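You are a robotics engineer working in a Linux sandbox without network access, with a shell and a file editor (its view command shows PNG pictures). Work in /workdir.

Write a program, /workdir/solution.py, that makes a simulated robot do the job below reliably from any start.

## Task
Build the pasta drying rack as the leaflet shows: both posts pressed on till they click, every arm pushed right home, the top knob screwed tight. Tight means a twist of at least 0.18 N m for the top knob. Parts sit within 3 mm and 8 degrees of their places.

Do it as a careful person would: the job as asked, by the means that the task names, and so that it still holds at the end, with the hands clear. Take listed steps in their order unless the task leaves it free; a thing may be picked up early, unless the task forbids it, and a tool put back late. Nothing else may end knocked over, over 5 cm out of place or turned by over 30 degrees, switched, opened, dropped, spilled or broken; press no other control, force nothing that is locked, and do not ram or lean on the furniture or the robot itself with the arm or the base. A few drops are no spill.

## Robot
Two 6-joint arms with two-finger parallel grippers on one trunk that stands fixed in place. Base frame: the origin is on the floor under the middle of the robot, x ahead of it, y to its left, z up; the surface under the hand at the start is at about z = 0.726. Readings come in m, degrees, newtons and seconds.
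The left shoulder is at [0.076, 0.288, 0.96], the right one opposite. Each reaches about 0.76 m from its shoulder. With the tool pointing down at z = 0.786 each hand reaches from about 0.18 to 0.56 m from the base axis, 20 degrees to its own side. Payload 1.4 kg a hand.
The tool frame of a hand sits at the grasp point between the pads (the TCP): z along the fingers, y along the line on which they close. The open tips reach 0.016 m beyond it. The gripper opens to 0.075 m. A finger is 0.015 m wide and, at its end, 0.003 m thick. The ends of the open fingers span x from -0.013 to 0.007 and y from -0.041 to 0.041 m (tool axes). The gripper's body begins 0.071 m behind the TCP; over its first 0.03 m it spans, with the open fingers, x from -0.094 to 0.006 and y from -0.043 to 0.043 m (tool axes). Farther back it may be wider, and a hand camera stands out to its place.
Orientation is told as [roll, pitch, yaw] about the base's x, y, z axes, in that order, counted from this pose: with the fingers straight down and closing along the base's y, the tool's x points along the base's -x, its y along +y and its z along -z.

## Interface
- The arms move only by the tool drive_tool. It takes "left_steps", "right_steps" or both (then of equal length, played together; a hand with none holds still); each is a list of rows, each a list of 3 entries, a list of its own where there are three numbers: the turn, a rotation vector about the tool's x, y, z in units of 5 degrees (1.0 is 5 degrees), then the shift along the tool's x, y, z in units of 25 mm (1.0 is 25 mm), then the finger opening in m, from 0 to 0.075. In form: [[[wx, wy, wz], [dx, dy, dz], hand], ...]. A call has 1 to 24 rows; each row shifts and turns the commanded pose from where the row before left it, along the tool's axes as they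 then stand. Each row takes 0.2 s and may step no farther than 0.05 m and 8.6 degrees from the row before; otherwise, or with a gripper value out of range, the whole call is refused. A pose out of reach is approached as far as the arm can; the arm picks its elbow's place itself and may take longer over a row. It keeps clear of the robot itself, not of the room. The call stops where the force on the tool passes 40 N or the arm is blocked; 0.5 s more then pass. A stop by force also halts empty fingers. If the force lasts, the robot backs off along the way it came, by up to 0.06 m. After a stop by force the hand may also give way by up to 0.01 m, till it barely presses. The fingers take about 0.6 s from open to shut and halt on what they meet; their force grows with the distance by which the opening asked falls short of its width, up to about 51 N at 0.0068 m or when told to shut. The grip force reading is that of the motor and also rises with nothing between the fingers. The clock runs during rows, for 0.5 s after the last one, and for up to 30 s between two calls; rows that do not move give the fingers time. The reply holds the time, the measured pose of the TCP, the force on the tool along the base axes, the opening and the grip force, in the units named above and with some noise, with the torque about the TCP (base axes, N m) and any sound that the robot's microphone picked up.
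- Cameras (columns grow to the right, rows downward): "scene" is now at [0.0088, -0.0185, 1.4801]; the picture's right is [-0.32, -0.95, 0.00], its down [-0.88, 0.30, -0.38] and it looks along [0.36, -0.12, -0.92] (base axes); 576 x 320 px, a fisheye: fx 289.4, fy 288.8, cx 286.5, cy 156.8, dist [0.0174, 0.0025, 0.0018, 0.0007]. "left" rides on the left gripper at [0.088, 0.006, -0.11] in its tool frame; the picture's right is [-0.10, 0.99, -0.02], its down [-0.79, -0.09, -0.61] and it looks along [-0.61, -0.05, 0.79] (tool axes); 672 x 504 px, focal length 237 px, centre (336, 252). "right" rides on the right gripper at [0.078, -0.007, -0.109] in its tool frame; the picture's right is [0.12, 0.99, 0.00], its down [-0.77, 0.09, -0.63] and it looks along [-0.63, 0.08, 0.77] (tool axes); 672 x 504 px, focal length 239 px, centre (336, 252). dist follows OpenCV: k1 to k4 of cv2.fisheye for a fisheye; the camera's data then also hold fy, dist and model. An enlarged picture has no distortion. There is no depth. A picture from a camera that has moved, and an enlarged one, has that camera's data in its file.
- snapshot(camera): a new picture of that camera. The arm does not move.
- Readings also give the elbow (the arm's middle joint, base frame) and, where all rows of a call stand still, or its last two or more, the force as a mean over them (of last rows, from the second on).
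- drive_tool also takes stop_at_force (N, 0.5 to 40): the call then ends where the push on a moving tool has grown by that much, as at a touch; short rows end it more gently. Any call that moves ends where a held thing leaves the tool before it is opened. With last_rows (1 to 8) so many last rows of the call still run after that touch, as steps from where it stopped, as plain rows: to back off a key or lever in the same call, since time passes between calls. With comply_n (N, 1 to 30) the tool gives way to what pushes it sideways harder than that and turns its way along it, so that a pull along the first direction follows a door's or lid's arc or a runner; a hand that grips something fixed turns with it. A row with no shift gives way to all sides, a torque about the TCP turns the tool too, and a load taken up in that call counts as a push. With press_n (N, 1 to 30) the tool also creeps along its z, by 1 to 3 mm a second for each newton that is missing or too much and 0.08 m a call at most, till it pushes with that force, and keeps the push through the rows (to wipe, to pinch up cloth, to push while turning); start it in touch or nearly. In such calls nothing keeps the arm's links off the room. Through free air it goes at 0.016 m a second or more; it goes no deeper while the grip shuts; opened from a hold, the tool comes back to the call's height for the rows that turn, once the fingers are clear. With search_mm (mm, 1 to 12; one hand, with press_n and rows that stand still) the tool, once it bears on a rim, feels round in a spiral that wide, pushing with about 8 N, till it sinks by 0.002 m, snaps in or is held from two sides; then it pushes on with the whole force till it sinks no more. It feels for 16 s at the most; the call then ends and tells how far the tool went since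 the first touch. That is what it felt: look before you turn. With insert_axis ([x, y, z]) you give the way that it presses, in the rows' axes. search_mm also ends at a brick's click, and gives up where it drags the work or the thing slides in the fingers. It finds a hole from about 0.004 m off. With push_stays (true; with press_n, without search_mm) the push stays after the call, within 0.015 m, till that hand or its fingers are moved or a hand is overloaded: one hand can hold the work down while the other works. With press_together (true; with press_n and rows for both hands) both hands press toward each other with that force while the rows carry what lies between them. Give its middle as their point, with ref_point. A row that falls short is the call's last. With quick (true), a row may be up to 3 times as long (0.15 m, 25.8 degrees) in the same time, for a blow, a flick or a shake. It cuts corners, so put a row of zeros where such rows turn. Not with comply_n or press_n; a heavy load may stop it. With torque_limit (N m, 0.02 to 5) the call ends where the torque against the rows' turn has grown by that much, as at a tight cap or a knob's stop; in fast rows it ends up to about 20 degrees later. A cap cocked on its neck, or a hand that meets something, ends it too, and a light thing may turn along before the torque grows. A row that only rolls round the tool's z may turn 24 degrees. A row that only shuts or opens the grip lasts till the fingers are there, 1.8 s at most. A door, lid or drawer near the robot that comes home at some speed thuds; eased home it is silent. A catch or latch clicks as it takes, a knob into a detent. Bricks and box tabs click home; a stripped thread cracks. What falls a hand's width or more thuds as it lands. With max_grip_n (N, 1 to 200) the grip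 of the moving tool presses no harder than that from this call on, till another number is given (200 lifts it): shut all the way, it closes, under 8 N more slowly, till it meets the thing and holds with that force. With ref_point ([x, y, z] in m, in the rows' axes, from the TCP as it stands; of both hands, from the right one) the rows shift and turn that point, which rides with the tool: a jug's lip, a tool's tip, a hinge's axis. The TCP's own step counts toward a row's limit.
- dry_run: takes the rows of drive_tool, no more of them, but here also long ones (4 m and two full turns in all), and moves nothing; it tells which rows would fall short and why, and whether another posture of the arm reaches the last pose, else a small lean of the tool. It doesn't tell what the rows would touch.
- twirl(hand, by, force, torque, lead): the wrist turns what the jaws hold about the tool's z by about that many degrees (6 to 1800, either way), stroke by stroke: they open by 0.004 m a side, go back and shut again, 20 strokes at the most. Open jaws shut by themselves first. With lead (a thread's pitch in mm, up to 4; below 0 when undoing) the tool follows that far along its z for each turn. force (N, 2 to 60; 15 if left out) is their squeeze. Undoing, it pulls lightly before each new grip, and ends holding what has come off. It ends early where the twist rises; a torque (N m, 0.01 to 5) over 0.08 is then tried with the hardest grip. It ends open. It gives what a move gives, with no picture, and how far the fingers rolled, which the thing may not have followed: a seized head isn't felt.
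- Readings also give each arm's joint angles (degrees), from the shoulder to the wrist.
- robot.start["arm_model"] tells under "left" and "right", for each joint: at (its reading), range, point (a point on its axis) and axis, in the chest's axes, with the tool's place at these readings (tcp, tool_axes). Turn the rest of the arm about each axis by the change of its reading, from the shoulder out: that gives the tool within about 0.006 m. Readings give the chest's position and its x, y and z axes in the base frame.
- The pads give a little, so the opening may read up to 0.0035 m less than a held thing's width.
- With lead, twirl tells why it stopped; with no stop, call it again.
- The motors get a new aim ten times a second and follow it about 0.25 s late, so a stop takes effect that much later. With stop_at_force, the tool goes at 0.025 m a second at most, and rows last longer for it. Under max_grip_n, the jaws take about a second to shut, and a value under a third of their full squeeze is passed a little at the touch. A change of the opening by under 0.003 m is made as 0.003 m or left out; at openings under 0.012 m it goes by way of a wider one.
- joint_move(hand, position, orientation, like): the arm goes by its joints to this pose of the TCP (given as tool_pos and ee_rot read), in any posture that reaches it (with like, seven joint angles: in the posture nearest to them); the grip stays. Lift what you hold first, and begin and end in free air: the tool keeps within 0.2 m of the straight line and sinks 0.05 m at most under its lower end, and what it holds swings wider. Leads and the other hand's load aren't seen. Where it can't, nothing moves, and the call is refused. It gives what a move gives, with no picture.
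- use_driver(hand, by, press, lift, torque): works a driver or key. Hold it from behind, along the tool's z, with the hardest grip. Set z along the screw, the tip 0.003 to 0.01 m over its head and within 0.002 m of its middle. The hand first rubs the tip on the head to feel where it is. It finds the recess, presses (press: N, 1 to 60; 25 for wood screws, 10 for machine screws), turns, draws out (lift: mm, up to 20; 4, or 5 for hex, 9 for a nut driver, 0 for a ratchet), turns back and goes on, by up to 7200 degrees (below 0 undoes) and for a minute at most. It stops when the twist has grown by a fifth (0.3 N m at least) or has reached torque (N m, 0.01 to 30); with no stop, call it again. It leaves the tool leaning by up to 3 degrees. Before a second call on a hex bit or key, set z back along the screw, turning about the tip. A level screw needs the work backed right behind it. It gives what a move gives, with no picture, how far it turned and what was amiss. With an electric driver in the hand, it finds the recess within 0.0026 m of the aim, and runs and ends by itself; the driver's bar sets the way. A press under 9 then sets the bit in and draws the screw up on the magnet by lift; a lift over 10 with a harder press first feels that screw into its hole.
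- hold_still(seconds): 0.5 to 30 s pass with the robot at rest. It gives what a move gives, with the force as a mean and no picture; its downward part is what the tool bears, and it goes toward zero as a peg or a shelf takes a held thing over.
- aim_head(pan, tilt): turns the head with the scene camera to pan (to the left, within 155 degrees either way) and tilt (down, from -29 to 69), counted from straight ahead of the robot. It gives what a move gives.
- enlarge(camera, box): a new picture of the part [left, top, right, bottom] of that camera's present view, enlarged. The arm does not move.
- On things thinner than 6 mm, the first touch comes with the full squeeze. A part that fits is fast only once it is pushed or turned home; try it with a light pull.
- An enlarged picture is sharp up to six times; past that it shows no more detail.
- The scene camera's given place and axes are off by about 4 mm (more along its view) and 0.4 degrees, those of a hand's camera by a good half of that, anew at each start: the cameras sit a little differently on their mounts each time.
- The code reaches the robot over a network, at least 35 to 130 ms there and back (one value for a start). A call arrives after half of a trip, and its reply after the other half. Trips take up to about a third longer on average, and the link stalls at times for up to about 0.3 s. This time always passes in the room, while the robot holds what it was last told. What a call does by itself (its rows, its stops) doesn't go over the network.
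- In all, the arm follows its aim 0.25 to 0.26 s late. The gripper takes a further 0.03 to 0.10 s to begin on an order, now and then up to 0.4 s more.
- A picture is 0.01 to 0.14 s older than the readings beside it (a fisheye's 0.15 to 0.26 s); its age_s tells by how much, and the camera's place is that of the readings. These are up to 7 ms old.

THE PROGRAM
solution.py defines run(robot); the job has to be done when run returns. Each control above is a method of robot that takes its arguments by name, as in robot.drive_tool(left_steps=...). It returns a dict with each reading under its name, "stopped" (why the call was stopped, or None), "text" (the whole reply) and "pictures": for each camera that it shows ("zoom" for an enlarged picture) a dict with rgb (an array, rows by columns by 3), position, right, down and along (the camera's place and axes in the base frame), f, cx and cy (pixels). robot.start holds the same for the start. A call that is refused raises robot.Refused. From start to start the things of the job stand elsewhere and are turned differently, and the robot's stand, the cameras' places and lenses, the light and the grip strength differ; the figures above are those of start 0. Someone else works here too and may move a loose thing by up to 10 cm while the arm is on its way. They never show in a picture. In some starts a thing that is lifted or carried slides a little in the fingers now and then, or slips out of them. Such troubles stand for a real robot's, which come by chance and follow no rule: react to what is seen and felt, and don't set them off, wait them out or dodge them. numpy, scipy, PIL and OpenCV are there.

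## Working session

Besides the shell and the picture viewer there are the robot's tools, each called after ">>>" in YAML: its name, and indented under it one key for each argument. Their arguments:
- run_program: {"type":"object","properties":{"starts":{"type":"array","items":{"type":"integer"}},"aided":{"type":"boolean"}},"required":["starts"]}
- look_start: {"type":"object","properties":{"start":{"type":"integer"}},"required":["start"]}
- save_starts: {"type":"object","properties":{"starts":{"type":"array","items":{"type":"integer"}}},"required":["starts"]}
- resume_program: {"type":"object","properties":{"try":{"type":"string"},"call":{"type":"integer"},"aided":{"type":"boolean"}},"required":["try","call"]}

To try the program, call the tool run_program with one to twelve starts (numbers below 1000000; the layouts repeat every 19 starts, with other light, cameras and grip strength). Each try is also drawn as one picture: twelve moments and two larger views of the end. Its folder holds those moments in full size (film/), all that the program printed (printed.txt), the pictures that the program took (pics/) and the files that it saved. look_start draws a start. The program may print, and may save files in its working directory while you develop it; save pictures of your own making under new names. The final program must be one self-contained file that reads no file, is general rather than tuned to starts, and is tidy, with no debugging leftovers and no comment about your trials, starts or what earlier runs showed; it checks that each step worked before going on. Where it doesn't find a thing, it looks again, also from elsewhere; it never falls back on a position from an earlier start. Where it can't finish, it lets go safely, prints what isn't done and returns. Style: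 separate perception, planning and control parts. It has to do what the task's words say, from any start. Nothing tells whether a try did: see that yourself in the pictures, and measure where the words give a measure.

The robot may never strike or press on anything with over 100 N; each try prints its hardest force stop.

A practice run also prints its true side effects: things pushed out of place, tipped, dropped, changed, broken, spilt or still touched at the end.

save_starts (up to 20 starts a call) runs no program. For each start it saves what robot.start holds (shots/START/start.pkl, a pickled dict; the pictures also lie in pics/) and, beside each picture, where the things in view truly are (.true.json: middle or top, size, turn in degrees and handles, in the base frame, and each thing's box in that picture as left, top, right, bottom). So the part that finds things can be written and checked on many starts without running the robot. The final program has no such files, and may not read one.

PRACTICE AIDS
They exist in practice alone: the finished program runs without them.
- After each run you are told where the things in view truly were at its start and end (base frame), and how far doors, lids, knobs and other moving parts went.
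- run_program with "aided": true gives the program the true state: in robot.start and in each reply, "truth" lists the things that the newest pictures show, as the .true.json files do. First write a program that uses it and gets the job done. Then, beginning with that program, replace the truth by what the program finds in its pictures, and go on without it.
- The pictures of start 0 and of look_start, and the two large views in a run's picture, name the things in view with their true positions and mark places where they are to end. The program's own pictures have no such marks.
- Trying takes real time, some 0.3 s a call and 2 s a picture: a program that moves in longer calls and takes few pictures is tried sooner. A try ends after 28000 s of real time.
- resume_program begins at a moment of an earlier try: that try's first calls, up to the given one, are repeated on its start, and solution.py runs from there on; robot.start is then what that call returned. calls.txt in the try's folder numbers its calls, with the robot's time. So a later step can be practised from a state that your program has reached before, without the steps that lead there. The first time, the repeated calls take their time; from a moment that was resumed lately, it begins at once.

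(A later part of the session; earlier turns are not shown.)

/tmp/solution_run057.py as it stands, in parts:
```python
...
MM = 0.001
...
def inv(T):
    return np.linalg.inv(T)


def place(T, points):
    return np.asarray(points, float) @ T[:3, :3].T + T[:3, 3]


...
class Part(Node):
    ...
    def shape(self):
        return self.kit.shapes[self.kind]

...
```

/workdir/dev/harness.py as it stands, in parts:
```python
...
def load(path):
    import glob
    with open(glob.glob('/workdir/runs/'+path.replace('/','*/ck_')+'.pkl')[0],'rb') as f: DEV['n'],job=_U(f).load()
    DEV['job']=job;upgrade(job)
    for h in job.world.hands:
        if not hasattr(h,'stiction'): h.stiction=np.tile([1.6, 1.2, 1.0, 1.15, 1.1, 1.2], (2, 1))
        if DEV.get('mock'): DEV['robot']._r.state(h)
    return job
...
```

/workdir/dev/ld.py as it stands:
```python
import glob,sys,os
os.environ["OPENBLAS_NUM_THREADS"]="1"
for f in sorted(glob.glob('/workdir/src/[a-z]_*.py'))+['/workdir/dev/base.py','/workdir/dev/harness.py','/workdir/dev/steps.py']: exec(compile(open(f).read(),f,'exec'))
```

```bash
cd /workdir && cat src/c_parts.py; grep -h " pair " runs/054_*/dev.txt | cut -c1-110 | head -40
```

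```text
def box(x, y, z):
    return np.array(list(itertools.product(x, y, z)), float) * MM


def prism(axis, centre, radius, span):
    """The corners of an eight-sided stand-in for a cylinder along a coordinate axis; lengths in mm."""
    spokes = turn(axis, (np.arange(8) + 0.5) * np.pi / 4)[:, :3, (axis + 1) % 3] * radius * 1.08
    return np.vstack([spokes + centre + np.eye(3)[axis] * end for end in span]) * MM


def beads(start, end, radius):
    """A row of overlapping balls, each as x, y, z and radius."""
    count = 1 + int(np.ceil(norm(np.subtract(end, start)) / (1.2 * radius)))
    return np.c_[np.linspace(start, end, count), np.full(count, radius)]


def wreath(reach, z, radius, count):
    return np.c_[turn(2, (np.arange(count) + 0.5) * 2 * np.pi / count)[:, :3, 0] * reach + z * Z, np.full(count, radius)]


def place_balls(T, balls):
    return np.c_[place(T, balls[:, :3]), balls[:, 3]]


class Kit:
    """The rack's parts. Each stands on its origin with z up; sizes are in mm of a kit of scale 1."""

    COUNT = {"foot": 1, "long post": 1, "hub": 2, "arm": 12, "short post": 1, "knob": 1}
    HEIGHT = {"foot": 31.9, "long post": 180, "hub": 24.3, "arm": 140.6, "short post": 72.8, "knob": 27.7}
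    HEX, HUB_FLAT, HOLE_HEIGHT, HOLE_SLOPE, HOLE_DEPTH = 7.5, 26.25, 14.2, 4 * DEG, 15.2
    # For a part on another: how high it sits, how it is turned, and how far it goes from the first touch.
    SEATS = {("long post", "foot"): (17.2, 0, 14.7), ("hub", "long post"): (142.5, 0, 37.5),
             ("short post", "long post"): (167.3, 0, 12.7), ("hub", "short post"): (37.3, 30, 23.6),
             ("knob", "short post"): (61.6, 0, 11.2)}
    MASS = {"foot": 0.19, "long post": 0.05, "hub": 0.035, "arm": 0.009, "short post": 0.015, "knob": 0.01}
    BOARD, BOARD_THICK = (149.3, 385.7), 9

    def __init__(self, scale):
        self.resize(scale)

    def resize(self, scale):
        self.mm = scale * MM
        self.shapes = {kind: Shape(pale=kind not in ("foot", "hub")) for kind in self.COUNT}
        foot, post, hub, arm, stub, knob = self.shapes.values()
        six, flat = self.HEX, self.HUB_FLAT

        self._turned(foot, [(0.4, 75, 0), (11.1, 75, 0.3), (16, 67.85, 1)])
        self._turned(foot, [(16, 22.2, 0), (31.3, 20.6, 0.5), (31.9, 19.9, 0.5)], None, (False, True))
        foot.add_mark(shift(31.9 * self.mm * Z), six * self.mm, 0, 2.0)
        foot.balls = np.r_[wreath(66, 8.5, 9, 30), wreath(50, 8.5, 9, 18), wreath(32, 8.5, 9, 12), wreath(12, 22, 10, 8)]

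        self._turned(post, [(0, six - 1.1, 0.5), (1.1, six, 0.5), (14.7, six, 0)], 0, (True, False))
        self._turned(post, [(14.7, 12, 0.5), (15.7, 13, 0.5), (141.3, 13, 0.5), (142.3, 12, 0.5)])
        self._turned(post, [(142.3, six, 0), (178.9, six, 0.5), (180, six - 1.1, 0.5)], 0, (False, True))
        post.balls = np.r_[beads(8 * Z, 8 * Z, 8.5), beads(25 * Z, 132 * Z, 13), beads(150 * Z, 172 * Z, 8.5)]

        self._turned(hub, [(0, flat - 0.8, 0.5), (0.8, flat, 0.5), (23.5, flat, 0.5), (24.3, flat - 0.8, 0.5)], 0)
        for radius, phase in ((17.5, None), (20.75, None), (six, 0)):
            hub.add_mark(shift(24.3 * self.mm * Z), radius * self.mm, phase)
        hub.add_mark(turn(0, np.pi), six * self.mm, 0)
        for k, (radius, sunk, weight) in itertools.product(range(6), ((6.75, 0, 0.7), (5.7, 1.1, 1.5))):
            hub.add_mark(self.mouth(k) @ turn(1, self.HOLE_SLOPE) @ shift(-sunk * self.mm * Z), radius * self.mm, None, weight)
        hub.balls = np.r_[wreath(18, 12, 12.5, 6), beads(12 * Z, 12 * Z, 12.5)]

        self._turned(arm, [(0, 4.7, 0.3), (0.8, 5.5, 0.3), (139.8, 5.5, 0.3), (140.6, 4.7, 0.3)])
        arm.balls = beads(4 * Z, 136.6 * Z, 5.8)

        self._turned(stub, [(0, 12.2, 0.3), (0.8, 13, 0.3), (36.5, 13, 0.3), (37.3, 12.2, 0.3)])
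        self._turned(stub, [(37.3, six, 0), (59.8, six, 0.5), (60.9, six - 1.1, 0.5)], np.pi / 6, (False, True))
        self._turned(stub, [(60.9, 3.4, 0), (72, 3.4, 0), (72.8, 2.7, 0)], None, (False, True))
        stub.add_mark(turn(0, np.pi), six * self.mm, 0)
        stub.balls = np.r_[beads(11 * Z, 26 * Z, 13), beads(44 * Z, 53 * Z, 8.5), beads(64 * Z, 68 * Z, 4)]

        self._turned(knob, [(0, 11.7, 0), (0.5, 12.15, 0), (5, 12.15, 0), (11, 14.9, 0), (20.9, 14.9, 0),
                            (25.2, 11.05, 0), (27.7, 7.3, 0)])
        knob.balls = beads(15 * Z, 15 * Z, 15)

        board = self.shapes["board"] = Shape()
        (a, b), gaps = self.BOARD, (-1, 1)
        board.add_piece(box((-a, a), (-b, b), (-self.BOARD_THICK, 0)) * scale)
        for i in gaps:
            board.add_line(*(np.array([i * a, j * (b - 15), 0]) * self.mm for j in gaps), Z, Z, 1.0, 8 * MM)
            board.add_line(*(np.array([j * (a - 15), i * b, 0]) * self.mm for j in gaps), Z, Z, 1.0, 4 * MM)
        rails = [(x, i * y, 6.5, 8.7) for x in (24, -70.5) for i in gaps for y in np.linspace(144, 354, 36)]
        board.balls = np.vstack(rails + [(x, i * 49, 6, 7) for x in (76, 106) for i in gaps])
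        for shape in self.shapes.values():
            shape.balls = shape.balls * self.mm

    def _turned(self, shape, profile, phase=None, ends=(True, True)):
        shape.add_turned([(z * self.mm, r * self.mm, weight) for z, r, weight in profile], phase, ends)

    def seats(self, kind, under):
        """The poses that a part may have when it is home on the part under it."""
        if kind == "arm":
            return [self.mouth(k) @ shift(-self.HOLE_DEPTH * self.mm * Z) for k in range(6)]
        height, phase, _ = self.SEATS[kind, under]
        return [shift(height * self.mm * Z) @ turn(2, (phase + 60 * k) * DEG) for k in range(6)]

    def entry(self, kind, under):
        """How far a part goes along its axis from its first touch until it is home."""
        return self.mm * (self.HOLE_DEPTH if kind == "arm" else self.SEATS[kind, under][2])

    def mouth(self, k):
        """The mouth of a hub's k-th hole, with z pointing out along the hole."""
        at = np.array([self.HUB_FLAT, 0, self.HOLE_HEIGHT]) * self.mm
        return turn(2, k * np.pi / 3) @ shift(at) @ turn(1, np.pi / 2 - self.HOLE_SLOPE)


class Part(Node):
    """A part of the kit. Its parent is None while it lies loose, else the hand or the part that carries it."""

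    def __init__(self, kind, kit, T):
        self.kind, self.kit, self.local, self.parent = kind, kit, T, None
        self.seat, self.home, self.clicked, self.gauged = None, False, False, False

    @property
    def shape(self):
        return self.kit.shapes[self.kind]

    @property
    def middle(self):
        return place(self.world, self.shape.centre)

    @property
    def corners(self):
        return place(self.world, self.shape.corners)

    @property
    def balls(self):
        return place_balls(self.world, self.shape.balls)

    @property
    def offset(self):
        """How far it is from its seat on the part under it."""
        return gap(inv(self.seat) @ self.local)

    def twins(self):
        """The poses that it can't be told from: an arm may go in with either end."""
        if self.kind != "arm" or self.parent is not None:
            return [self.world]
        ends = place(self.world, np.outer((0, Kit.HEIGHT["arm"] * self.kit.mm), Z))
        return [frame(b - a, -Z, a) for a, b in (ends, ends[::-1])]

    @contextlib.contextmanager
    def imagined(self, T):
        """Lets it have another pose for a while."""
        before, self.world = self.local, T
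        yield
        self.local = before

    def level_spread(self, across, up, tilt, yaw):
        """The covariance of its pose, told along and round the room's axes."""
        return spread((across, across, up), (tilt, tilt, yaw), inv(self.world) @ shift(self.middle))


class Leaflet(Node):
    """The card that stands behind the board, as a slab that leans back from its lower edge."""

    WIDTH, HEIGHT, LEAN = 0.4, 0.3, 20 * DEG

    def __init__(self, T):
        super().__init__(T, None, Shape())
        up = self.HEIGHT * np.array([np.sin(self.LEAN), 0, np.cos(self.LEAN)])
        feet = [np.array([0.02, y, 0]) for y in np.linspace(-self.WIDTH / 2, self.WIDTH / 2, 17)]
        self.shape.balls = np.vstack([beads(foot, foot + up, 0.022) for foot in feet])

    def covers(self, point):
        x, y = place(inv(self.world), point)[:2]
        return x > 0.01 and abs(y) < self.WIDTH / 2 + 0.3 * x


#276 pair True [ 0.   0.4  0.5  0.6 -0.8 -0. ] [ 0.2  0.   1.   0.1  0.5 -0. ]
#390 pair True [ 0.3  0.8 -7.8  1.9  1.7 -0. ] [ 0.2 -0.1  0.3  0.6 -0.3 -0. ]
#479 pair True [ 0.   0.3  1.1  0.2 -0.8 -0. ] [ 0.1 -0.1  0.2  0.5  0.3  0. ]
#681 pair True [ 0.   0.3  1.6  0.3 -0.7  0. ] [ 0.  -0.1  0.2  0.6 -0.8  0. ]
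#774 pair True [ 0.2  0.6  0.3  0.6 -0.6  0. ] [ 0.1 -0.3  0.1  0.9 -0.9 -0. ]
#856 pair True [ 0.1  0.3  0.2  0.9 -0.2  0. ] [ 0.  -0.  -0.4  0.7 -0.6  0. ]
#305 pair True [ 0.3  0.5  0.9  1.1  0.4 -0. ] [ 0.1 -0.3  0.4  1.  -0.8 -0. ]
#416 pair True [ 0.5  0.1  0.6  1.3  0.  -0. ] [ 0.3 -0.1 -0.3  1.2 -1.  -0. ]
#521 pair True [ 0.3  0.1  0.6  1.2 -0.5 -0. ] [ 0.1 -0.  -0.2  1.2 -0.4  0. ]
#795 pair True [ 0.1  0.4  0.4  1.3 -0.5 -0. ] [ 0.1 -0.1  0.3  0.7 -0.6 -0. ]
#894 pair True [ 0.1  0.4  0.7  0.9 -0.3 -0. ] [ 0.1 -0.2  0.7  0.9 -0.9  0. ]
#1030 pair True [ 0.1  0.4  0.8  1.3 -0.3 -0. ] [ 0.1 -0.1  0.4  1.  -0.7 -0. ]
#309 pair True [ 0.4  0.6  0.6  1.8 -0.4 -0. ] [ 0.3  0.1  0.4  1.2 -0.3  0. ]
#407 pair True [ 0.   0.2  1.3 -0.4 -0.7  0. ] [ 0.2 -0.1  1.4 -0.4  0.7 -0. ]
#509 pair True [ 0.   0.3  0.3  0.7 -0.2  0. ] [ 0.2  0.1  0.5  0.4 -0.1 -0. ]
#719 pair True [ 0.   0.4  0.4  1.2 -0.6 -0. ] [ 0.  -0.1  0.2  1.1 -0.5  0. ]
#837 pair True [ 0.1  0.4 -0.3  0.2 -0.2 -0. ] [ 0.1  0.   0.2  0.1  0.3 -0. ]
#932 pair True [ 0.   0.3  0.1  0.3 -0.6 -0. ] [ 0.1  0.   0.  -0.2  0.4 -0. ]
#337 pair True [ 0.1  0.3  1.6  0.5 -0.6 -0. ] [ 0.1  0.1  1.2  1.  -0.4  0. ]
#445 pair True [ 0.   0.3  0.3  0.2 -0.3  0. ] [ 0.2  0.1  0.8  1.  -0.2 -0. ]
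#568 pair True [-0.   0.2  1.   1.2 -0.6 -0. ] [ 0.1  0.   0.7  1.5 -1.  -0. ]
#898 pair True [ 0.   0.4  0.8  0.6 -0.6 -0. ] [ 0.  -0.1  0.4  1.1 -0.6  0. ]
#1006 pair True [ 0.1  0.4 -0.5 -0.1  0.   0. ] [ 0.1 -0.   0.1  0.6  0.1 -0. ]
#1121 pair True [ 0.1  0.3  0.4  0.4 -0.1 -0. ] [ 0.  -0.2  0.3  1.1 -0.8  0. ]
#300 pair True [ 0.1  0.1  0.5  0.6 -0.6  0. ] [ 0.1  0.1  0.2  0.5 -0.1  0. ]
#403 pair True [ 0.2  0.1  0.9  0.9 -0.1  0. ] [ 0.1  0.1  0.7  0.4 -0.2 -0. ]
#509 pair True [ 0.1  0.1  0.4 -0.  -0.4 -0. ] [ 0.1  0.1  0.5 -0.1  0.1  0. ]
#699 pair False [ 0.1 -0.1  0.1  0.2 -0.4  0. ] [ 0.1 -0.   2.2 -0.   0.2 -0. ]
#730 pair True [ 0.7 -0.2  0.3  0.1 -0.1 -0. ] [ 0.1 -0.2 -0.1 -0.  -0.2  0. ]
#823 pair True [ 0.1  0.1  0.1  1.  -0.2 -0. ] [ 0.1 -0.  -0.3  0.6  0.1 -0. ]
#924 pair True [ 0.1  0.2  0.2  0.4 -0.2 -0. ] [ 0.  -0.2 -0.2  0.6 -0.3 -0. ]
#295 pair True [ 0.   0.1  1.8 -0.2 -0.6  0. ] [ 0.1  0.1  0.8  0.2 -0.6  0. ]
#412 pair True [ 0.1  0.1  0.8  0.7 -0.5  0. ] [0.1 0.  0.6 0.3 0.6 0. ]
#513 pair True [ 0.2  0.2  0.6  1.1 -0.6  0. ] [ 0.1  0.1  0.5  0.2 -0.   0. ]
#730 pair True [ 0.1  0.1 -0.2  0.8 -0.7  0. ] [ 0.1 -0.1 -0.6  0.7 -0.3 -0. ]
#827 pair False [ 0.1  0.2  4.4 -1.3  0.2  0. ] [ 0.3 -0.3  5.5 -2.3  0.6  0. ]
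#875 pair True [ 0.4 -0.1 -0.1 -0.1 -0.2  0. ] [ 0.1 -0.1 -0.1  0.4 -0.1 -0. ]
#965 pair False [ 0.1  0.1  8.8 -1.2  0.1  0. ] [ 0.1 -0.3  9.1 -1.1  0.2  0. ]
#996 pair True [ 0.2  0.4 -0.   0.5 -0.6 -0. ] [ 0.1 -0.   0.5 -0.   0.3  0. ]
#331 pair True [ 0.4  0.8  1.   2.  -0.2 -0. ] [ 0.2  0.   0.8  1.6 -0.7 -0. ]
```

```bash
cd /workdir && ls runs/057_start294 && cat > dev/truth057.txt <<'E'
285 | H .341 .011 .904 -29 ; H .341 .011 .965 117 ; .34 .091 .909 90; .271 .051 .909 150; .271 -.03 .909 -150; .26 .016 .971 176; .296 -.057 .971 -124; .375 -.062 .97 -65; .341 -.07 .909 -90; .41 -.029 .91 -30; .41 .051 .91 30; .421 .004 .97 -5; .385 .078 .97 56; .305 .083 .971 -64
286 | H .32 -.135 .914 63; H .321 -.135 .976 93; .284 -.208 .92 -117; .239 -.14 .919 -176; .275 -.067 .92 124; .248 -.098 .981 -27; .317 -.054 .982 93; .39 -.092 .982 32; .356 -.062 .919 -116; .402 -.13 .92 -177; .365 -.203 .92 123; .393 -.173 .981 152; .325 -.216 .981 -87; .25 -.176 .981 -150
287 | H .321 .149 .907 -49; H .321 .149 .969 39; .292 .073 .912 68; .373 .086 .912 129; .401 .164 .913 -170; .397 .12 .974 159; .385 .199 .974 -142; .309 .229 .974 -82; .349 .226 .913 70; .267 .21 .912 132; .241 .134 .913 -170; .246 .179 .974 158; .257 .099 .974 37; .334 .068 .974 -82
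288 | H .318 -.066 .919 -169; H .318 -.066 .985 98; .288 -.147 .926 -111; .234 -.081 .925 -170; .263 0 .926 130; .239 -.033 .991 157; .307 .019 .991 97; .386 -.014 .991 -143; .347 .015 .925 -110; .403 -.05 .925 -169; .374 -.131 .925 131; .397 -.099 .99 157; .33 -.151 .991 98; .25 -.119 .99 38
289 | H .292 -.11 .912 -110; H .292 -.11 .974 44; .211 -.124 .917 -170; .238 -.048 .917 131; .321 -.033 .917 69; .272 -.03 .98 103; .351 -.053 .98 44; .37 -.133 .98 -17; .372 -.096 .917 -170; .343 -.174 .918 128; .262 -.187 .918 -111; .31 -.19 .979 103; .231 -.165 .98 42; .213 -.086 .979 -17
291 | H .301 -.063 .974 -23; H .301 -.063 .908 -175; .35 -.134 .913 125; .264 -.141 .914 65; .215 -.069 .914 4; .232 -.114 .98 36; .222 -.028 .98 -23; .29 .023 .979 -83; .252 .009 .915 -56; .338 .016 .914 -115; .387 -.056 .914 -176; .371 -.011 .98 -144; .381 -.096 .98 157; .314 -.148 .98 99
294 | H .411 .102 .979 20; H .411 .102 .915 113; .326 .113 .92 173; .363 .032 .92 -124; .441 .022 .92 -70; .396 .019 .985 -100; .476 .047 .985 -40; .49 .134 .984 22; .496 .092 .92 -7; .464 .169 .921 51; .379 .181 .921 111; .426 .186 .984 79; .346 .158 .985 139; .331 .074 .985 -161
298 | H .388 .055 .903 1; H .388 .055 .966 149; .305 .053 .908 1; .348 -.018 .908 -119; .431 -.017 .908 -59; .386 -.028 .972 -91; .459 .012 .971 -31; .461 .095 .972 28; .472 .055 .909 0; .43 .127 .908 60; .345 .127 .908 121; .39 .139 .972 88; .317 .099 .972 148; .314 .016 .972 -153
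299 | H .346 .006 .901 172; H .346 .006 .965 -100; .263 .018 .907 171; .294 -.06 .907 -129; .377 -.073 .907 -69; .331 -.077 .971 -100; .41 -.048 .971 -40; .425 .034 .971 20; .429 -.006 .906 -8; .397 .072 .907 52; .315 .084 .907 112; .362 .088 .971 79; .283 .061 .971 -42; .267 -.022 .971 19
300 | H .294 .032 .976 -48; H .294 .032 .911 105; .212 .056 .917 -17; .273 .115 .917 -76; .356 .092 .917 -136; .321 .114 .981 -108; .378 .049 .983 -169; .351 -.033 .981 131; .377 .008 .917 -16; .315 -.051 .916 -76; .232 -.028 .917 -136; .267 -.049 .983 -109; .21 .015 .983 -169; .238 .097 .982 131
301 | H .298 .033 .981 -119; H .298 .033 .916 -144; .221 .069 .921 -25; .228 -.016 .921 34; .307 -.052 .921 96; .256 -.041 .986 60; .341 -.041 .986 120; .384 .033 .986 0; .376 -.002 .922 156; .368 .082 .922 -145; .289 .118 .921 -84; .34 .108 .986 -120; .255 .107 .986 -60; .213 .033 .986 0
302 | H .416 .022 .973 2; H .416 .021 .911 151; .346 -.02 .916 -149; .345 .061 .917 151; .414 .102 .917 91; .373 .091 .978 121; .454 .093 .978 61; .497 .024 .978 2; .486 .062 .917 -150; .486 -.02 .917 -31; .416 -.06 .917 -90; .458 -.048 .978 -59; .377 -.05 .978 -119; .335 .02 .978 -179
E
cat > dev/tr.py <<'E'
import numpy as np,sys
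for l in open(sys.argv[1]):
    n,r=l.split('|'); it=[x.split() for x in r.split(';')]
    H=np.array([x[1:] for x in it if x[0]=='H'],float); A=np.array([x for x in it if x[0]!='H'],float); out=[]
    for h in H[np.argsort(H[:,2])]:
        a=A[np.abs(A[:,2]-h[2]-.006)<.02]; d=(a[:,:3]-h[:3])*1000
        k=np.round((np.degrees(np.arctan2(d[:,1],d[:,0]))-h[3])/60); w=np.radians(h[3]+60*k)
        lat=-d[:,0]*np.sin(w)+d[:,1]*np.cos(w); rad=d[:,0]*np.cos(w)+d[:,1]*np.sin(w); ang=(a[:,3]-h[3]+30)%60-30
        out.append('lat '+' '.join('%4.1f'%v for v in lat)+' ang '+' '.join('%2.0f'%v for v in ang)+' r %.1f-%.1f'%(rad.min(),rad.max()))
    print(n,' | '.join(out))
E
python dev/tr.py dev/truth057.txt
cat > /tmp/c.py <<'E'
exec(open('/workdir/dev/ld.py').read())
for r in sorted(glob.glob('/workdir/runs/054_*')):
    job=load(r.split('/')[-1]+'/end'); w=job.world
    o=np.array([place(inv(p.seat)@p.local,p.shape.centre)-p.shape.centre for p in w.rack if p.kind=='arm'])/MM
    print(r[-3:],'y',' '.join('%4.1f'%v for v in o[:,1]),'| x',' '.join('%4.1f'%v for v in o[:,0]))
E
python /tmp/c.py
```

```text
calls.txt
film
film.png
pics
printed.txt
solution.py
285  lat -0.4 -1.0 -0.9 -1.4 -1.5 -1.3 ang -1 -1 -1 -1 -1 -1 r 79.7-81.1 | lat -0.8 -0.7 -2.8 -2.8 -0.4 -0.6 ang -1 -1 -2 -2 -1 -1 r 80.2-81.5
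286  lat  1.1  0.8  0.7  1.1  0.7  0.7 ang  0  1  1  1  0  0 r 81.2-82.1 | lat  0.2 -0.2 -1.5 -1.2 -0.2 -4.3 ang  0  0 -1 -1  0 -3 r 81.1-81.9
287  lat -2.7 -2.1 -0.5 -1.4  0.7 -0.5 ang -3 -2 -1 -1  1 -1 r 81.3-81.9 | lat  0.2 -1.4 -0.7 -1.1 -1.4  0.2 ang  0 -1 -1 -1 -2 -1 r 80.8-82.0
288  lat -2.0 -1.3 -1.8 -1.0 -0.5 -0.4 ang -2 -1 -1 -1  0  0 r 85.3-86.5 | lat -1.0 -0.9 -0.9 -1.0  0.1 -0.1 ang -1 -1 -1 -1  0  0 r 85.6-86.2
289  lat -0.3  1.5 -0.9 -0.1 -2.1 -1.9 ang  0  1 -1  0 -2 -1 r 81.2-82.6 | lat  0.1  0.0 -0.6 -1.9 -2.8 -1.3 ang -1  0 -1 -1 -2 -1 r 81.3-82.6
291  lat -0.6 -0.6 -1.5 -1.2 -0.1 -0.5 ang  0  0 -1 -1  0 -1 r 86.2-87.2 | lat -0.8 -1.3  0.4 -0.6  0.9  2.5 ang -1  0  0 -1  0  2 r 85.8-87.2
294  lat -0.6  3.8 -3.6  0.4 -2.0 -1.4 ang  0  3 -3  0 -2 -2 r 84.8-85.7 | lat -0.4 -0.4  3.1 -0.2 -1.1 -1.1 ang  0  0  2 -1 -1 -1 r 84.3-85.8
298  lat  0.6  0.4 -0.2 -1.5 -1.8 -0.2 ang  0  0  0 -1 -1  0 r 83.0-84.0 | lat -0.6 -0.3 -0.4 -0.5 -1.1 -1.8 ang  0  0 -1 -1 -1 -2 r 83.0-84.0
299  lat -0.3 -0.3 -0.9 -0.3  0.4 -0.5 ang -1 -1 -1  0  0  0 r 83.4-84.9 | lat -0.4 -0.2 -0.7 -1.5 -1.6 -0.7 ang  0  0  0 -1 -2 -1 r 83.5-84.3
300  lat -2.0 -1.2 -1.4 -1.7 -1.2 -1.4 ang -2 -1 -1 -1 -1 -1 r 85.4-86.4 | lat -0.3 -0.8 -1.1 -0.6 -0.8 -1.9 ang  0 -1 -1 -1 -1 -1 r 85.4-86.4
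301  lat -1.6 -1.5  0.1 -0.2 -1.5  0.1 ang -1 -2  0  0 -1  0 r 85.0-85.5 | lat -0.9 -1.3 -1.5 -0.4 -1.3 -1.5 ang -1 -1 -1 -1 -1 -1 r 85.0-86.0
302  lat -0.9 -0.6  0.6 -0.9 -1.9 -1.4 ang  0  0  0 -1 -2 -1 r 81.0-81.5 | lat -0.1 -0.2 -0.8 -1.5 -0.6 -0.8 ang -1 -1  0 -1 -1 -1 r 80.5-81.9
248 y -1.1  1.0 -6.0 -0.1 -0.7 -0.8 -1.2 -1.2 -0.5 -0.1  1.1 -0.3 | x -1.4  1.4 -2.8  0.1 -0.3  1.1 -0.5 -0.5  0.8  0.1 -5.0 -0.5
249 y -5.0 -0.4  0.4 -1.3 -0.4 -2.0 -1.1 -1.3 -0.7 -0.6 -1.9  0.4 | x -2.1  0.0  1.2  0.4  0.0 -0.8 -1.0  0.2  0.8  0.6 -1.1  0.9
250 y  0.6 -2.3  5.4 -1.2  5.1 -0.6 -2.0  0.6 -1.6  1.0 -0.2 -0.4 | x -0.4  0.0  0.8  0.5  0.0  0.6 -0.4 -0.3  0.2 -0.7 -0.6 -1.6
251 y  1.9 -0.2 -0.1 -0.4 -0.8 -0.8 -3.2 -0.7  0.3  0.3  0.9 -0.0 | x -0.6  0.7 -0.5 -0.3  0.3  0.3 -3.4 -0.2 -0.1  0.0  0.9  0.7
253 y -0.5 -0.9 -0.7  0.2 -0.9  0.4 -1.1  0.2 -3.4 -0.4 -2.3  0.3 | x -0.9  0.1  0.8  0.9  0.4  0.0  1.1 -0.2 -1.3  0.1 -1.0  0.6
254 y  2.0 -0.7 -0.3 -0.2 -0.9 -0.4  0.0 -0.1 -0.1 -2.0  0.1 -4.4 | x  0.1 -0.3 -0.1  2.1 -0.4  0.5  1.3 -2.2  0.5  0.2  0.1 -2.5
256 y  0.0 -0.8 -1.0 -1.0 -2.6 -2.1  1.1 -1.4 -2.0 -0.9 -0.6 -0.8 | x  0.2  1.5  1.0  1.1  1.0 -0.1 -1.4 -0.5 -0.2 -1.5 -1.0  0.4
257 y  0.1  3.5 -0.7 -0.1 -0.9  0.1  1.5 -0.3  0.3 -0.9 -0.4 -0.8 | x -0.1  0.0 -0.6  0.9  0.2  0.1 -1.9  0.7 -0.4 -0.6  0.1 -1.0
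258 y  0.8 -0.8  1.0  3.3 -3.9  1.4  1.1 -0.9 -0.7 -0.7  1.0 -0.2 | x -0.1  1.6  0.0  2.5 -1.6  1.3  0.1  1.1  0.4  0.4  0.1  0.8
259 y -0.9 -1.5 -0.4  0.3 -0.6  0.3 -0.7  0.5 -2.1 -0.6 -1.9 -0.4 | x -0.2  0.1 -0.0  1.2  0.1  0.9  0.4  1.8  0.1 -0.2 -0.5 -0.4
261 y  2.3 -0.9 -1.0 -0.1  0.3 -1.2 -1.0 -0.0  0.3 -3.6  0.2 -0.5 | x -1.4  0.2  0.4  0.5 -0.1 -0.5 -1.0  0.5 -0.2 -1.2  0.0  0.2
265 y -0.5 -0.4 -3.1 -0.3 -0.2  0.5  0.1 -0.1 -0.4  0.4  1.6 -0.1 | x  0.1 -0.3 -1.1  0.1  0.4  0.2 -0.5  0.1 -0.2 -0.8  0.6 -0.3
```

```bash
cd /workdir && head -c 900 shots/263/pics/000_scene.true.json; echo; cat dev/mk; cat dev/lg; ls dev; ls runs/054_start250 | grep -c '^k'; grep -n "checkpoint" runs/054_start250/dev.txt; sed -n '/checkpoint pair5/,/checkpoint pair7/p' runs/054_start250/dev.txt | cut -c1-170
```

```text
{"time_s": 0.0, "things": [{"name": "rack foot", "centre": [0.251, 0.049, 0.753], "size": [0.157, 0.157, 0.033], "yaw": 20.0, "tilt": 0, "foot_top_z": [0.736, 0.769], "box": [288, 223, 350, 282]}, {"name": "six-sided hub", "centre": [0.5, 0.339, 0.744], "size": [0.055, 0.064, 0.026], "yaw": 176.0, "tilt": 12, "foot_top_z": [0.726, 0.763], "box": [267, 130, 287, 149]}, {"name": "drying arm", "centre": [0.293, 0.197, 0.75], "size": [0.147, 0.012, 0.012], "yaw": -170.0, "tilt": 0, "foot_top_z": [0.745, 0.756], "box": [267, 188, 291, 236]}, {"name": "drying arm", "centre": [0.298, 0.248, 0.75], "size": [0.147, 0.012, 0.012], "yaw": -179.0, "tilt": 0, "foot_top_z": [0.745, 0.756], "box": [248, 180, 280, 223]}, {"name": "drying arm", "centre": [0.297, 0.289, 0.75], "size": [0.147, 0.012, 0.012], "yaw": -179.0, "tilt": 0, "foot_top_z": [0.745, 0.756], "box": [236, 174, 268, 216]}, {"name": "dry
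#!/bin/sh
cd /workdir; cat src/[a-z]_*.py dev/base.py dev/harness.py dev/steps.py ${1:-dev/t.py} > solution.py; python -m py_compile solution.py
#!/bin/sh
# dev/lg RUN [extra grep -v pattern]
grep -v " tap ${2:+\\|$2}" /workdir/runs/$1*/dev.txt | sed 's/np.float64//g;s/array//g;s/  */ /g;s/\[ /[/g' | cut -c1-${W:-190}
a1.py
base.py
c1.py
c2.py
c3.py
cal1.pkl
ed.py
f1.py
f2.py
f3.py
final.py
g1.py
harness.py
jl.py
k1.py
k2.py
k3.py
k4.py
k5.py
k6.py
ld.py
lg
m1.py
mk
mock.py
montage.py
mz.py
ortho.py
p1.py
p2.py
p3.py
parts0.py
q.py
q1.py
q2.py
q3.py
q4.py
q5.py
q6.py
q7.py
q8.py
r1.py
r2.py
r3.py
r4.py
refine.py
s0.py
s1.py
s2.py
s3.py
s4.py
steps.py
steps_old.py
t.py
t1.py
t2.py
tr.py
truth057.txt
u.py
u2.py
v.py
w1.py
w2.py
w3.py
w4.py
w5.py
w6.py
w7.py
w8.py
142
14:#62 checkpoint cal t=217 cpu=43
67:#144 checkpoint long2 t=546 cpu=57
102:#190 checkpoint hub3 t=712 cpu=59
190:#309 checkpoint pair5 t=1332 cpu=71
257:#407 checkpoint pair7 t=1780 cpu=81
331:#509 checkpoint pair9 t=2249 cpu=88
369:#577 checkpoint shor10 t=2583 cpu=139
401:#622 checkpoint hub11 t=2745 cpu=142
472:#719 checkpoint pair13 t=3172 cpu=151
565:#837 checkpoint pair15 t=3705 cpu=162
632:#932 checkpoint pair17 t=4120 cpu=174
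792:#1243 checkpoint knob18 t=5911 cpu=231
793:#1243 checkpoint end t=5911 cpu=231
#309 checkpoint pair5 t=1332 cpu=71
#309 face 55.30606463655253 [-1.664 -7.621 -0.   ]
#309 hold hub left 0.2 17.8 tilt 140 73 [ 0.344 -0.067  0.915]
#313 rack 0.90(734)/0.90(433) [344.8 -67.8 750. ] lon-0.0 arm0.7 arm0.7 hub0.2
#315 take hub (array([-0.4, -0. , -0.6,  0.1, -0.1,  0.2]), 0.0545)
#321 rack 0.90(622)/0.82(192) [342.4 -77.2 750. ] lon0.0 arm0.9 arm0.7 hub0.1
#323 face 2.1319776950504314 [ 1.279  2.384 -0.   ]
#323 hold arm left 0.7 101.1 tilt 240 30 [0.399 0.109 0.75 ]
#325 hold arm right 4.4 89.5 tilt 115 30 [ 0.286 -0.274  0.749]
#328 locate arm 0.99(121) 0.93(403) 0.99 [-0.2  1.2  1.8  0.2 -0.   0.1]
#329 locate arm 0.94(127) 0.95(415) 0.93 [-3.1  3.  -0.6  0.2 -0.3  0.5]
#331 tap r [ 0.    0.    0.    0.14  0.34 -0.2 ] [ 0.09  0.   -0.01  0.2   0.4  -0.3 ]
#332 take arm (array([-0.4,  1.3, -0.4,  0. , -0. ,  0. ]), 0.0105) (array([ 0.3,  0.6, -0.1,  0.4, -0. , -0.2]), 0.0108)
#334 in hand arm 0.94 [ 0.  -0.2  1.1  0.2 -0.1 -0.3]
#336 in hand arm 0.91 [-0.7 -0.8  1.  -0.4  1.5 -0.1]
#339 in hand arm 0.95 [-0.1 -0.   0.5  0.  -0.1 -0. ]
#342 in hand arm 0.91 [-1.5 -0.1  0.3 -0.1  0.5  0. ]
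#344 look 0.94(144)/0.95(679) 1.00(31)/0.92(33) [ 4.7  0.7 41.6  0.3 -0.9 -0. ] doubt 0.23 [342.5 -77.3 749.9]
#346 tap l [ 0.64 -0.   -0.   -0.49  0.25  0.74] [ 0.67 -0.03  0.03 -0.57  0.16  0.73]
#347 tap l [ 0.    0.    0.    0.    0.23 -0.28] [ 0.06  0.01  0.02 -0.03  0.42 -0.19]
#349 look 0.92(105)/0.96(659) 1.00(31)/0.85(30) [-0.   0.4 18.5  0.2 -0.2 -0.6] doubt 0.26 [342.2 -77.4 749.8]
#350 tap l [ 0.    0.29 -0.   -0.38 -0.65  0.49] [ 0.    0.35 -0.01 -0.32 -0.59  0.56]
#350 creep [ 0.6  0.3 16.2 -0.2  0.4 -0.1]
#351 tap l [ 0.37  0.    0.   -0.37  0.12  0.4 ] [ 0.3  -0.02 -0.02 -0.19  0.22  0.41]
#351 creep [ 0.2  0.1 14.7 -0.3  0.3 -0.2]
#352 tap l [ 0.46  0.    0.   -0.36  0.31  0.43] [ 0.61 -0.03  0.06 -0.38  0.66  0.69]
#352 creep [ 0.6  0.2 12.2 -0.5 -0.  -0.4]
#353 lean 0.0 True [ 0.7  1.2 10.3 -0.1 -0.2 -0.1] [-5.11  3.98 -2.58]
#354 lean 0 True [ 1.  -0.3 12.  -0.1 -0.3 -0.2] [-4.78  2.42 -1.74]
#356 look 0.94(102)/0.96(653) 1.00(22)/1.00(16) [ 1.   0.5 11.9  0.  -0.4 -0.1] doubt 0.76 [342.1 -77.6 749.8]
#358 look 0.92(428)/0.94(660) 0.97(51)/0.91(46) [ 1.8  1.5 39.6  0.5 -0.8  0.2] doubt 0.37 [342.2 -77.2 749.8]
#360 tap r [ 0.68 -0.    0.   -0.57 -0.15  0.83] [ 0.74 -0.03 -0.01 -1.11 -0.52  0.85]
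#361 tap r [0.   0.   0.   0.53 0.44 0.  ] [ 0.01  0.03  0.03  0.41  0.6  -0.02]
#362 tap r [ 0.    0.    0.    0.   -0.21 -0.06] [-0.04 -0.03 -0.04 -0.01 -0.3  -0.33]
#363 tap r [0.   0.   0.   0.   0.19 0.07] [-0.01  0.   -0.02  0.1   0.28 -0.04]
#365 look 0.94(533)/0.94(646) 0.96(66)/0.86(46) [ 0.8 -0.8 18.2 -0.5 -0.3  0.3] doubt 0.35 [342.4 -77.1 749.8]
#366 tap r [ 0.    0.    0.    0.   -0.22  0.51] [ 0.1  -0.01  0.05  0.   -0.19  0.7 ]
#368 look 0.94(542)/0.94(645) 0.96(66)/0.84(46) [ 0.2  0.4 17.7 -0.  -0.2 -0. ] doubt 0.35 [342.4 -77.1 749.7]
#369 tap r [ 0.54 -0.   -0.    0.   -0.16  1.  ] [ 0.67  0.06 -0.03 -0.11 -0.1   1.02]
#369 creep [ 0.2  0.1 14.6  0.2 -0.2 -0.3]
#370 tap r [ 0.53  0.    0.   -0.44  0.    0.25] [ 0.56 -0.07  0.02 -0.49  0.23  0.53]
#370 creep [ 0.5  0.8 12.5  0.2 -0.4  0.1]
#371 lean 0.0 True [ 0.6  0.1 10.5  0.  -0.4  0.1] [ 1.04 -1.26  0.69]
#372 lean 0 True [ 0.7  1.1 11.8  0.3 -0.4  0.1] [ 2.04 -0.09  1.06]
#374 look 0.93(556)/0.94(632) 0.96(51)/0.97(30) [ 1.1 -0.  12.  -0.  -0.4 -0.1] doubt 0.33 [342.6 -76.6 749.7]
#375 lean 3.5999999999999996 True [-0.5  2.8  8.2  0.3 -0.   0.3] [ 0.3 -1.2  9.4 -0.2 -0.  -0. ] [ 0.31  4.34 -0.72] [ 3.53 -4.59  1.44]
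#376 lean 7.800000000000001 True [ 0.9  3.   8.   0.1 -0.3  0.4] [ 1.5 -1.4  8.7 -0.1 -0.3 -0.2] [-3.11 13.09 -0.81] [ -4.88 -10.74  -0.74]
#377 lean 12 True [0.9 1.6 6.6 0.2 0.1 9.8] [ 1.9 -2.8  7.3 -0.4 -0.4  9.5] [-5.17 14.1  -2.26] [  1.77 -14.01   2.53]
#378 lean 12 True [ 0.9  1.4  3.3  0.5  0.1 -9.7] [ 1.8 -3.9  5.9 -0.8 -0.2 -9.9] [8.1  9.07 2.39] [-7.99 -9.81 -1.63]
#379 lean 10.4 True [ 1.2  1.9  3.5  0.6 -0.1 -0.3] [ 2.  -3.2  5.1 -0.  -0.1 -1.1] [-4.91 12.5  -2.  ] [  3.15 -11.01   1.84]
#380 lean 5.2 True [ 0.8  1.4  3.4  0.5 -0.1 -0.2] [ 1.3 -2.2  5.1 -0.  -0.  -0.9] [-5.22  7.04 -3.29] [-0.28 -3.63 -1.09]
#381 lean 0 True [ 0.8 -0.7  4.3  0.  -0.1 -0.3] [ 0.7 -1.3  5.3  0.1  0.  -0.8] [-3.18  1.38 -2.24] [ 1.43  0.35 -1.86]
#383 look 0.94(589)/0.94(631) 0.93(48)/0.96(28) [ 1.2  0.1  5.9 -2.5 -0.2 -1. ] doubt 0.71 [342.  -76.8 749.7]
#386 tap r [ 0.    0.    0.   -0.54 -0.07  0.18] [-0.04  0.    0.01 -0.73 -0.08  0.29]
#389 in hand arm 0.85 [ -0.2  -0.2 -17.3  -0.1  -0.9  -0. ]
#389 deepened 10.8
#390 lean 3.5999999999999996 True [ 0.9  1.1  2.4  0.2 -0.3 -0.1] [  0.6  -1.7 -11.3  -0.2  -0.1  -0.5] [-5.79  5.46 -1.93] [ 4.   -3.71  2.07]
#391 lean 7.800000000000001 True [ 0.4  1.9  1.4  0.2 -0.2  0.1] [  0.9  -1.7 -11.1  -0.2  -0.2  -0.4] [-2.29 11.18 -1.21] [ 1.93 -8.08  0.91]
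#392 lean 12 True [ 0.4  2.1  0.9  0.4 -0.2 10.1] [  1.1  -1.7 -12.   -0.2   0.    9.4] [-4.65 14.29 -1.84] [  1.4  -13.     2.14]
#393 lean 12 True [-1.5  1.7 -1.2  0.3  0.1 -9.8] [  0.6  -2.7 -11.6  -1.2   0.1  -9.1] [8.53 9.46 3.35] [-8.36 -9.21 -1.09]
#394 lean 13 True [-1.7  2.5 -2.   0.9  0.3 10. ] [  0.9  -0.3 -13.2  -0.2  -0.1  10.1] [-4.5  15.27 -1.7 ] [  1.58 -13.5    1.82]
#395 lean 13 True [-2.6  1.6 -3.4  0.3  0.2 -9.8] [  0.3  -1.8 -13.1  -1.2   0.2  -8.7] [ 8.5  10.71  4.32] [ -8.35 -10.05  -0.55]
#396 lean 11.200000000000001 True [-2.5  2.1 -3.3  0.7  0.6 -0.4] [  0.2  -0.4 -13.5   0.1   0.   -0.3] [-4.41 13.77 -1.3 ] [  2.77 -11.6    1.41]
#397 lean 5.6000000000000005 True [-2.3  1.1 -3.6  0.5  0.4 -0.2] [ -0.4  -0.2 -13.8   0.    0.2  -0.1] [-3.56  9.98 -1.61] [ 0.85 -5.77  0.07]
#398 lean 0 True [-2.5 -0.2 -3.6  0.2  0.4 -0.2] [ -0.4   0.3 -13.8   0.1   0.2  -0.2] [-5.82  5.01 -1.7 ] [ 0.57 -1.23 -0.08]
#403 rack 0.89(897)/0.84(770)/0.93(846) [342.5 -79.8 749.7] lon0.4 arm1.3(0.97,0.93,21) arm0.4 arm0.7 arm1.4(0.83,0.79,41) hub0.5
#407 pair True [ 0.   0.2  1.3 -0.4 -0.7  0. ] [ 0.2 -0.1  1.4 -0.4  0.7 -0. ]
#407 checkpoint pair7 t=1780 cpu=81
```

```bash
cd /workdir && cat > /tmp/c.py <<'E'
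exec(open('/workdir/dev/ld.py').read())
for r in sorted(glob.glob('/workdir/runs/054_*'))[:12]:
  if r[-3:] in ('248','249','250','258'):
    for ck in ('pair5','pair7','pair9','shor10','hub11','pair13','pair15','pair17','knob18'):
        job=load(r.split('/')[-1]+'/'+ck); w=job.world
        arms=[p for p in w.parts if p.kind=='arm']
        print(r[-3:],'%7s'%ck,' '.join('%4.1f'%((place(inv(p.seat)@p.local,p.shape.centre))[1]/MM) if p.parent else '    ' for p in arms))
E
python /tmp/c.py; cat src/d_vision.py | sed -n 95,238p
```

```text
248   pair5                                         -0.3      -0.0     
248   pair7                -0.7                -1.6  0.6       0.6     
248   pair9       0.1      -1.1                -1.3 -0.0 -0.7  0.3     
248  shor10       0.0      -1.3                -1.7 -0.4 -0.9  0.2     
248   hub11       0.5      -1.0                -1.3 -2.6 -0.7  0.6     
248  pair13      -0.0  0.0 -1.1           -0.9 -1.1 -0.0 -0.4  0.3     
248  pair15       0.1  0.2 -1.3 -1.4 -0.2 -0.6 -1.5 -0.1 -0.8  0.3     
248  pair17 -1.0  0.0  0.5 -1.3 -1.3 -0.3 -0.5 -0.9 -0.1 -0.5  0.7 -0.8
248  knob18 -1.1  1.0 -6.0 -0.1 -0.7 -0.8 -1.2 -1.2 -0.5 -0.1  1.1 -0.3
249   pair5                                         -1.5 -0.8          
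249   pair7                -1.6           -1.6      -1.1 -0.6          
249   pair9           -1.4 -1.0      -1.5 -1.1      -0.7 -0.5          
249  shor10           -3.1 -1.1      -1.7 -1.5      -1.2 -0.5          
249   hub11           -3.0 -1.1      -2.2 -1.6      -1.2 -0.5          
249  pair13 -1.1      -3.4 -1.6 -0.9 -2.1 -1.6      -1.2 -0.7          
249  pair15 -0.8 -0.7 -3.6 -1.7 -0.6 -2.1 -1.6 -1.3 -1.5 -1.2          
249  pair17 -1.0 -0.4 -2.9 -2.1 -0.6 -2.0 -1.7 -1.0 -1.5 -0.9 -1.3 -1.3
249  knob18 -5.0 -0.4  0.4 -1.3 -0.4 -2.0 -1.1 -1.3 -0.7 -0.6 -1.9  0.4
250   pair5                               -1.8                -1.4     
250   pair7                 0.7           -2.1                -1.6  0.4
250   pair9           -0.4  0.7           -1.6           -0.6 -1.4 -0.2
250  shor10           -0.2  1.0           -1.4           -0.1 -1.2 -0.0
250   hub11           -0.2  1.2           -1.5            0.5 -0.9 -0.8
250  pair13           -0.3  1.0 -1.1 -1.6 -1.5            0.6 -1.0  0.2
250  pair15      -0.1 -0.2  1.0 -2.0 -2.3 -1.4       0.1 -0.3 -1.1 -0.0
250  pair17  0.2  0.1 -0.5  0.8 -1.4 -1.7 -1.7 -0.1  0.3 -0.7 -1.4 -0.1
250  knob18  0.6 -2.3  5.4 -1.2  5.1 -0.6 -2.0  0.6 -1.6  1.0 -0.2 -0.4
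258   pair5  0.1           -0.2                                        
258   pair7  0.1 -0.3  0.4  2.6                                        
258   pair9  0.5  0.7  0.8  2.7      -1.5                          -0.5
258  shor10  0.1 -0.2  0.5  2.3      -1.2                          -1.0
258   hub11 -1.1 -2.1 -0.8  4.4      -0.9                          -0.2
258  pair13  0.4 -0.2  0.8  3.0  0.2  1.2                -1.2      -0.6
258  pair15  0.4 -0.4  0.5  3.1  0.4  1.1      -1.4      -0.8  0.5 -0.5
258  pair17  0.0 -0.7  0.6  3.2 -0.1  0.7  0.2 -1.3 -1.0 -1.2  0.4 -1.0
258  knob18  0.8 -0.8  1.0  3.3 -3.9  1.4  1.1 -0.9 -0.7 -0.7  1.0 -0.2
        self.anchor = self.pixels + offset
        line = self.anchor[:, None] + self.normal[:, None] * steps[:, None]
        side = self.normal[:, None, ::-1] * (1, -1) * min(2.0, 0.5 * self.per_mm)
        rgb = sum(self.picture.sample(blur, line + k * side) for k in (-1, 0, 1)) / 3
        colour = tone(rgb)
        inside = rgb[:, (-5 < steps) & (steps < -1)].mean((1, 2))
        self.lit = np.clip(np.minimum((245 - inside) / 20, (inside - 15) / 25 if self.body.shape.pale else 1), 0.15, 1)
        slope, wide = norm(colour[:, 4:-2] - colour[:, 2:-4]), norm(colour[:, 8:] - colour[:, :-8]) / 4
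        value = self.strength(colour[:, 2:-6], colour[:, 6:-2], colour[:, 1:-7])
        value *= (slope[:, 1:-1] >= slope[:, :-2]) & (slope[:, 1:-1] > slope[:, 2:]) & self.picture.shows(line[:, 4:-4])
        value *= np.clip(2 * (slope[:, 1:-1] / (wide + 1e-6) - 1), 0.1, 1)
        step = rgb[:, 6:-2] - rgb[:, 2:-6]
        bulge = rgb[:, 3:-5] + rgb[:, 4:-4] + rgb[:, 5:-3] - 1.5 * (rgb[:, 6:-2] + rgb[:, 2:-6])
        exact = steps[4:-4] - np.clip(1.5 * (bulge * step).sum(-1) / (np.square(step).sum(-1) + 1e-6), -1.2, 1.2)
        best = np.argsort(-value, 1)[:, :4]
        self.values = np.take_along_axis(value, best, 1)
        self.offsets = np.where(self.values > 0, np.take_along_axis(exact, best, 1), 0)

    def match(self, tolerance, at=None):
        """For each sample: how far off the likeliest edge lies, in pixels, and how far it is to be trusted."""
        now = ((self.project() - self.anchor) * self.normal).sum(1, keepdims=True)
        trust = self.values / (1 + ((self.offsets - (now if at is None else at)) / tolerance) ** 2) ** 2
        pick = trust.argmax(1)[:, None]
        return np.take_along_axis(self.offsets - now, pick, 1)[:, 0], np.take_along_axis(trust, pick, 1)[:, 0]

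    def jacobian(self, free):
        """How the samples move along their normals when the free nodes are nudged."""
        camera, points = self.picture.camera.world, place(self.body.world, self.points)
        local = place(inv(camera), points)
        slope = np.c_[self.normal, -(self.normal * local[:, :2]).sum(1) / local[:, 2]]
        slope = (slope * self.picture.f / local[:, 2:]) @ camera[:3, :3].T
        J = np.zeros((len(self), 6 * len(free)))
        for i, node in enumerate(free):
            sign = (node in self.body.chain()) - (node in self.picture.camera.chain())
            if sign:
                T = node.world
                J[:, 6 * i:6 * i + 6] = sign * np.c_[slope @ T[:3, :3], np.cross(points - T[:3, 3], slope) @ T[:3, :3]]
        return J


class Fit:
    """Moves the free nodes until the bodies' edges lie on the edges in the pictures.

    free gives each such node the covariance of its present pose.
    """

    def __init__(self, pictures, bodies, free, blockers=()):
        self.pictures, self.bodies = pictures, bodies
        self.blockers = list(dict.fromkeys([*bodies, *blockers]))
        nodes = [n for end in [*bodies, *(p.camera for p in pictures)] for n in end.chain()]
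        self.free = [n for n in free if n in nodes]
        self.priors = [n.local for n in self.free]
        self.covariance = block_diag(*(free[n] + 1e-12 * np.eye(6) for n in self.free))
        self.stiffness = self.information = inv(self.covariance)
        self.traces = []

    def _trace(self):
        traces = (Trace(p, b, self.blockers) for p in self.pictures for b in self.bodies)
        self.traces = [t for t in traces if len(t) > 3]

    def _mover(self, trace):
        """The nearest free node that can move this body in its picture by much."""
        body, camera = trace.body.chain(), trace.picture.camera.chain()
        variances = np.diag(self.covariance).reshape(-1, 6)[:, :3].sum(1)
        loose = [n for n, variance in zip(self.free, variances) if variance > (0.4 * MM) ** 2]
        return next((n for n in body + camera if n in loose and (n in body) != (n in camera)), None)

    def _capture(self):
        """Slides each group of bodies over each picture, as far as the priors allow, to where it fits best."""
        groups = {}
        for trace in self.traces:
            groups.setdefault((trace.picture, self._mover(trace)), []).append(trace)
        for traces in groups.values():
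            J = np.vstack([t.jacobian(self.free) for t in traces])
            sigma = np.sqrt(np.percentile((J @ self.covariance * J).sum(1), 80)) + 0.5
            stride = float(np.clip(0.9 * traces[0].per_mm, max(1.5, sigma / 8), max(6, sigma / 8)))
            axis = np.arange(-np.ceil(2.5 * sigma / stride), np.ceil(2.5 * sigma / stride) + 1) * stride
            shifts = np.stack(np.meshgrid(axis, axis), -1).reshape(-1, 2)
            shifts = shifts[norm(shifts) <= axis[-1]]
            score = sum(t.shift_scores(shifts, stride) for t in traces) / sum(t.weight.sum() for t in traces)
            best = shifts[np.argmax(score - 0.012 * np.square(norm(shifts) / sigma))]
            for trace in traces:
                trace.search(np.clip(4 * trace.per_mm, 5, 24), best)

    def strain(self):
        return np.concatenate([gap(inv(prior) @ n.local) for prior, n in zip(self.priors, self.free)])

    def _step(self, tolerance_mm, at=None):
        self.information = self.stiffness.copy()
        pull = -self.stiffness @ self.strain()
        for trace in self.traces:
            tolerance = np.hypot(tolerance_mm * trace.per_mm, 1.2)
            miss, trust = trace.match(tolerance, at)
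            J = trace.jacobian(self.free)
            weighted = J.T * (trust * trace.weight / tolerance ** 2)
            self.information += weighted @ J
            pull += weighted @ miss
        for node, step in zip(self.free, np.linalg.solve(self.information, pull).reshape(-1, 6)):
            node.local = node.local @ nudge(step)

    def run(self, capture=True, tolerances=(1.5, 0.7, 0.3)):
        if capture:
            self._trace()
            self._capture()
            for at in (0, None, None):
                self._step(2.5, at)
        for tolerance in tolerances:
            self._trace()
            for trace in self.traces:
                trace.search(np.clip(2.5 * tolerance * trace.per_mm, 3, 20))
            for _ in range(4):
                self._step(tolerance)
        return self

    def undo(self):
        for node, prior in zip(self.free, self.priors):
            node.local = prior

    def support(self, bodies=None, picture=None, tolerance=0.5, rims=False):
        """The share of the expected edges (or only of those round the axis) that was found, and how many were expected."""
        found = total = 0.0
        for trace in self.traces:
            if (bodies is None or trace.body in bodies) and picture in (None, trace.picture):
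                trust = trace.match(tolerance * np.hypot(trace.per_mm, 4.0))[1]
                weight = trace.weight * trace.lit * (trace.rim | (not rims))
                found += np.minimum(trust / 0.5, 1) @ weight
                total += weight.sum()
        return found / max(total, 1), total

    def certainty(self, body, tolerance=0.5):
        """The body's support, but less where only its sides were found and not its ends."""
        ends, count = self.support([body], None, tolerance, True)
        return min(self.support([body], None, tolerance)[0], ends + 0.2 + (count < 6))

    def gauges(self, body):
        """Whether enough of a body's ends was found to tell where it is along its axis."""
        ends, count = self.support([body], rims=True)
        return ends > 0.5 and count >= 6

    def denies(self, body, least):
        """Whether enough of a body should show to tell that it isn't there."""
        return self.certainty(body) < least and self.support([body])[1] > 12
```

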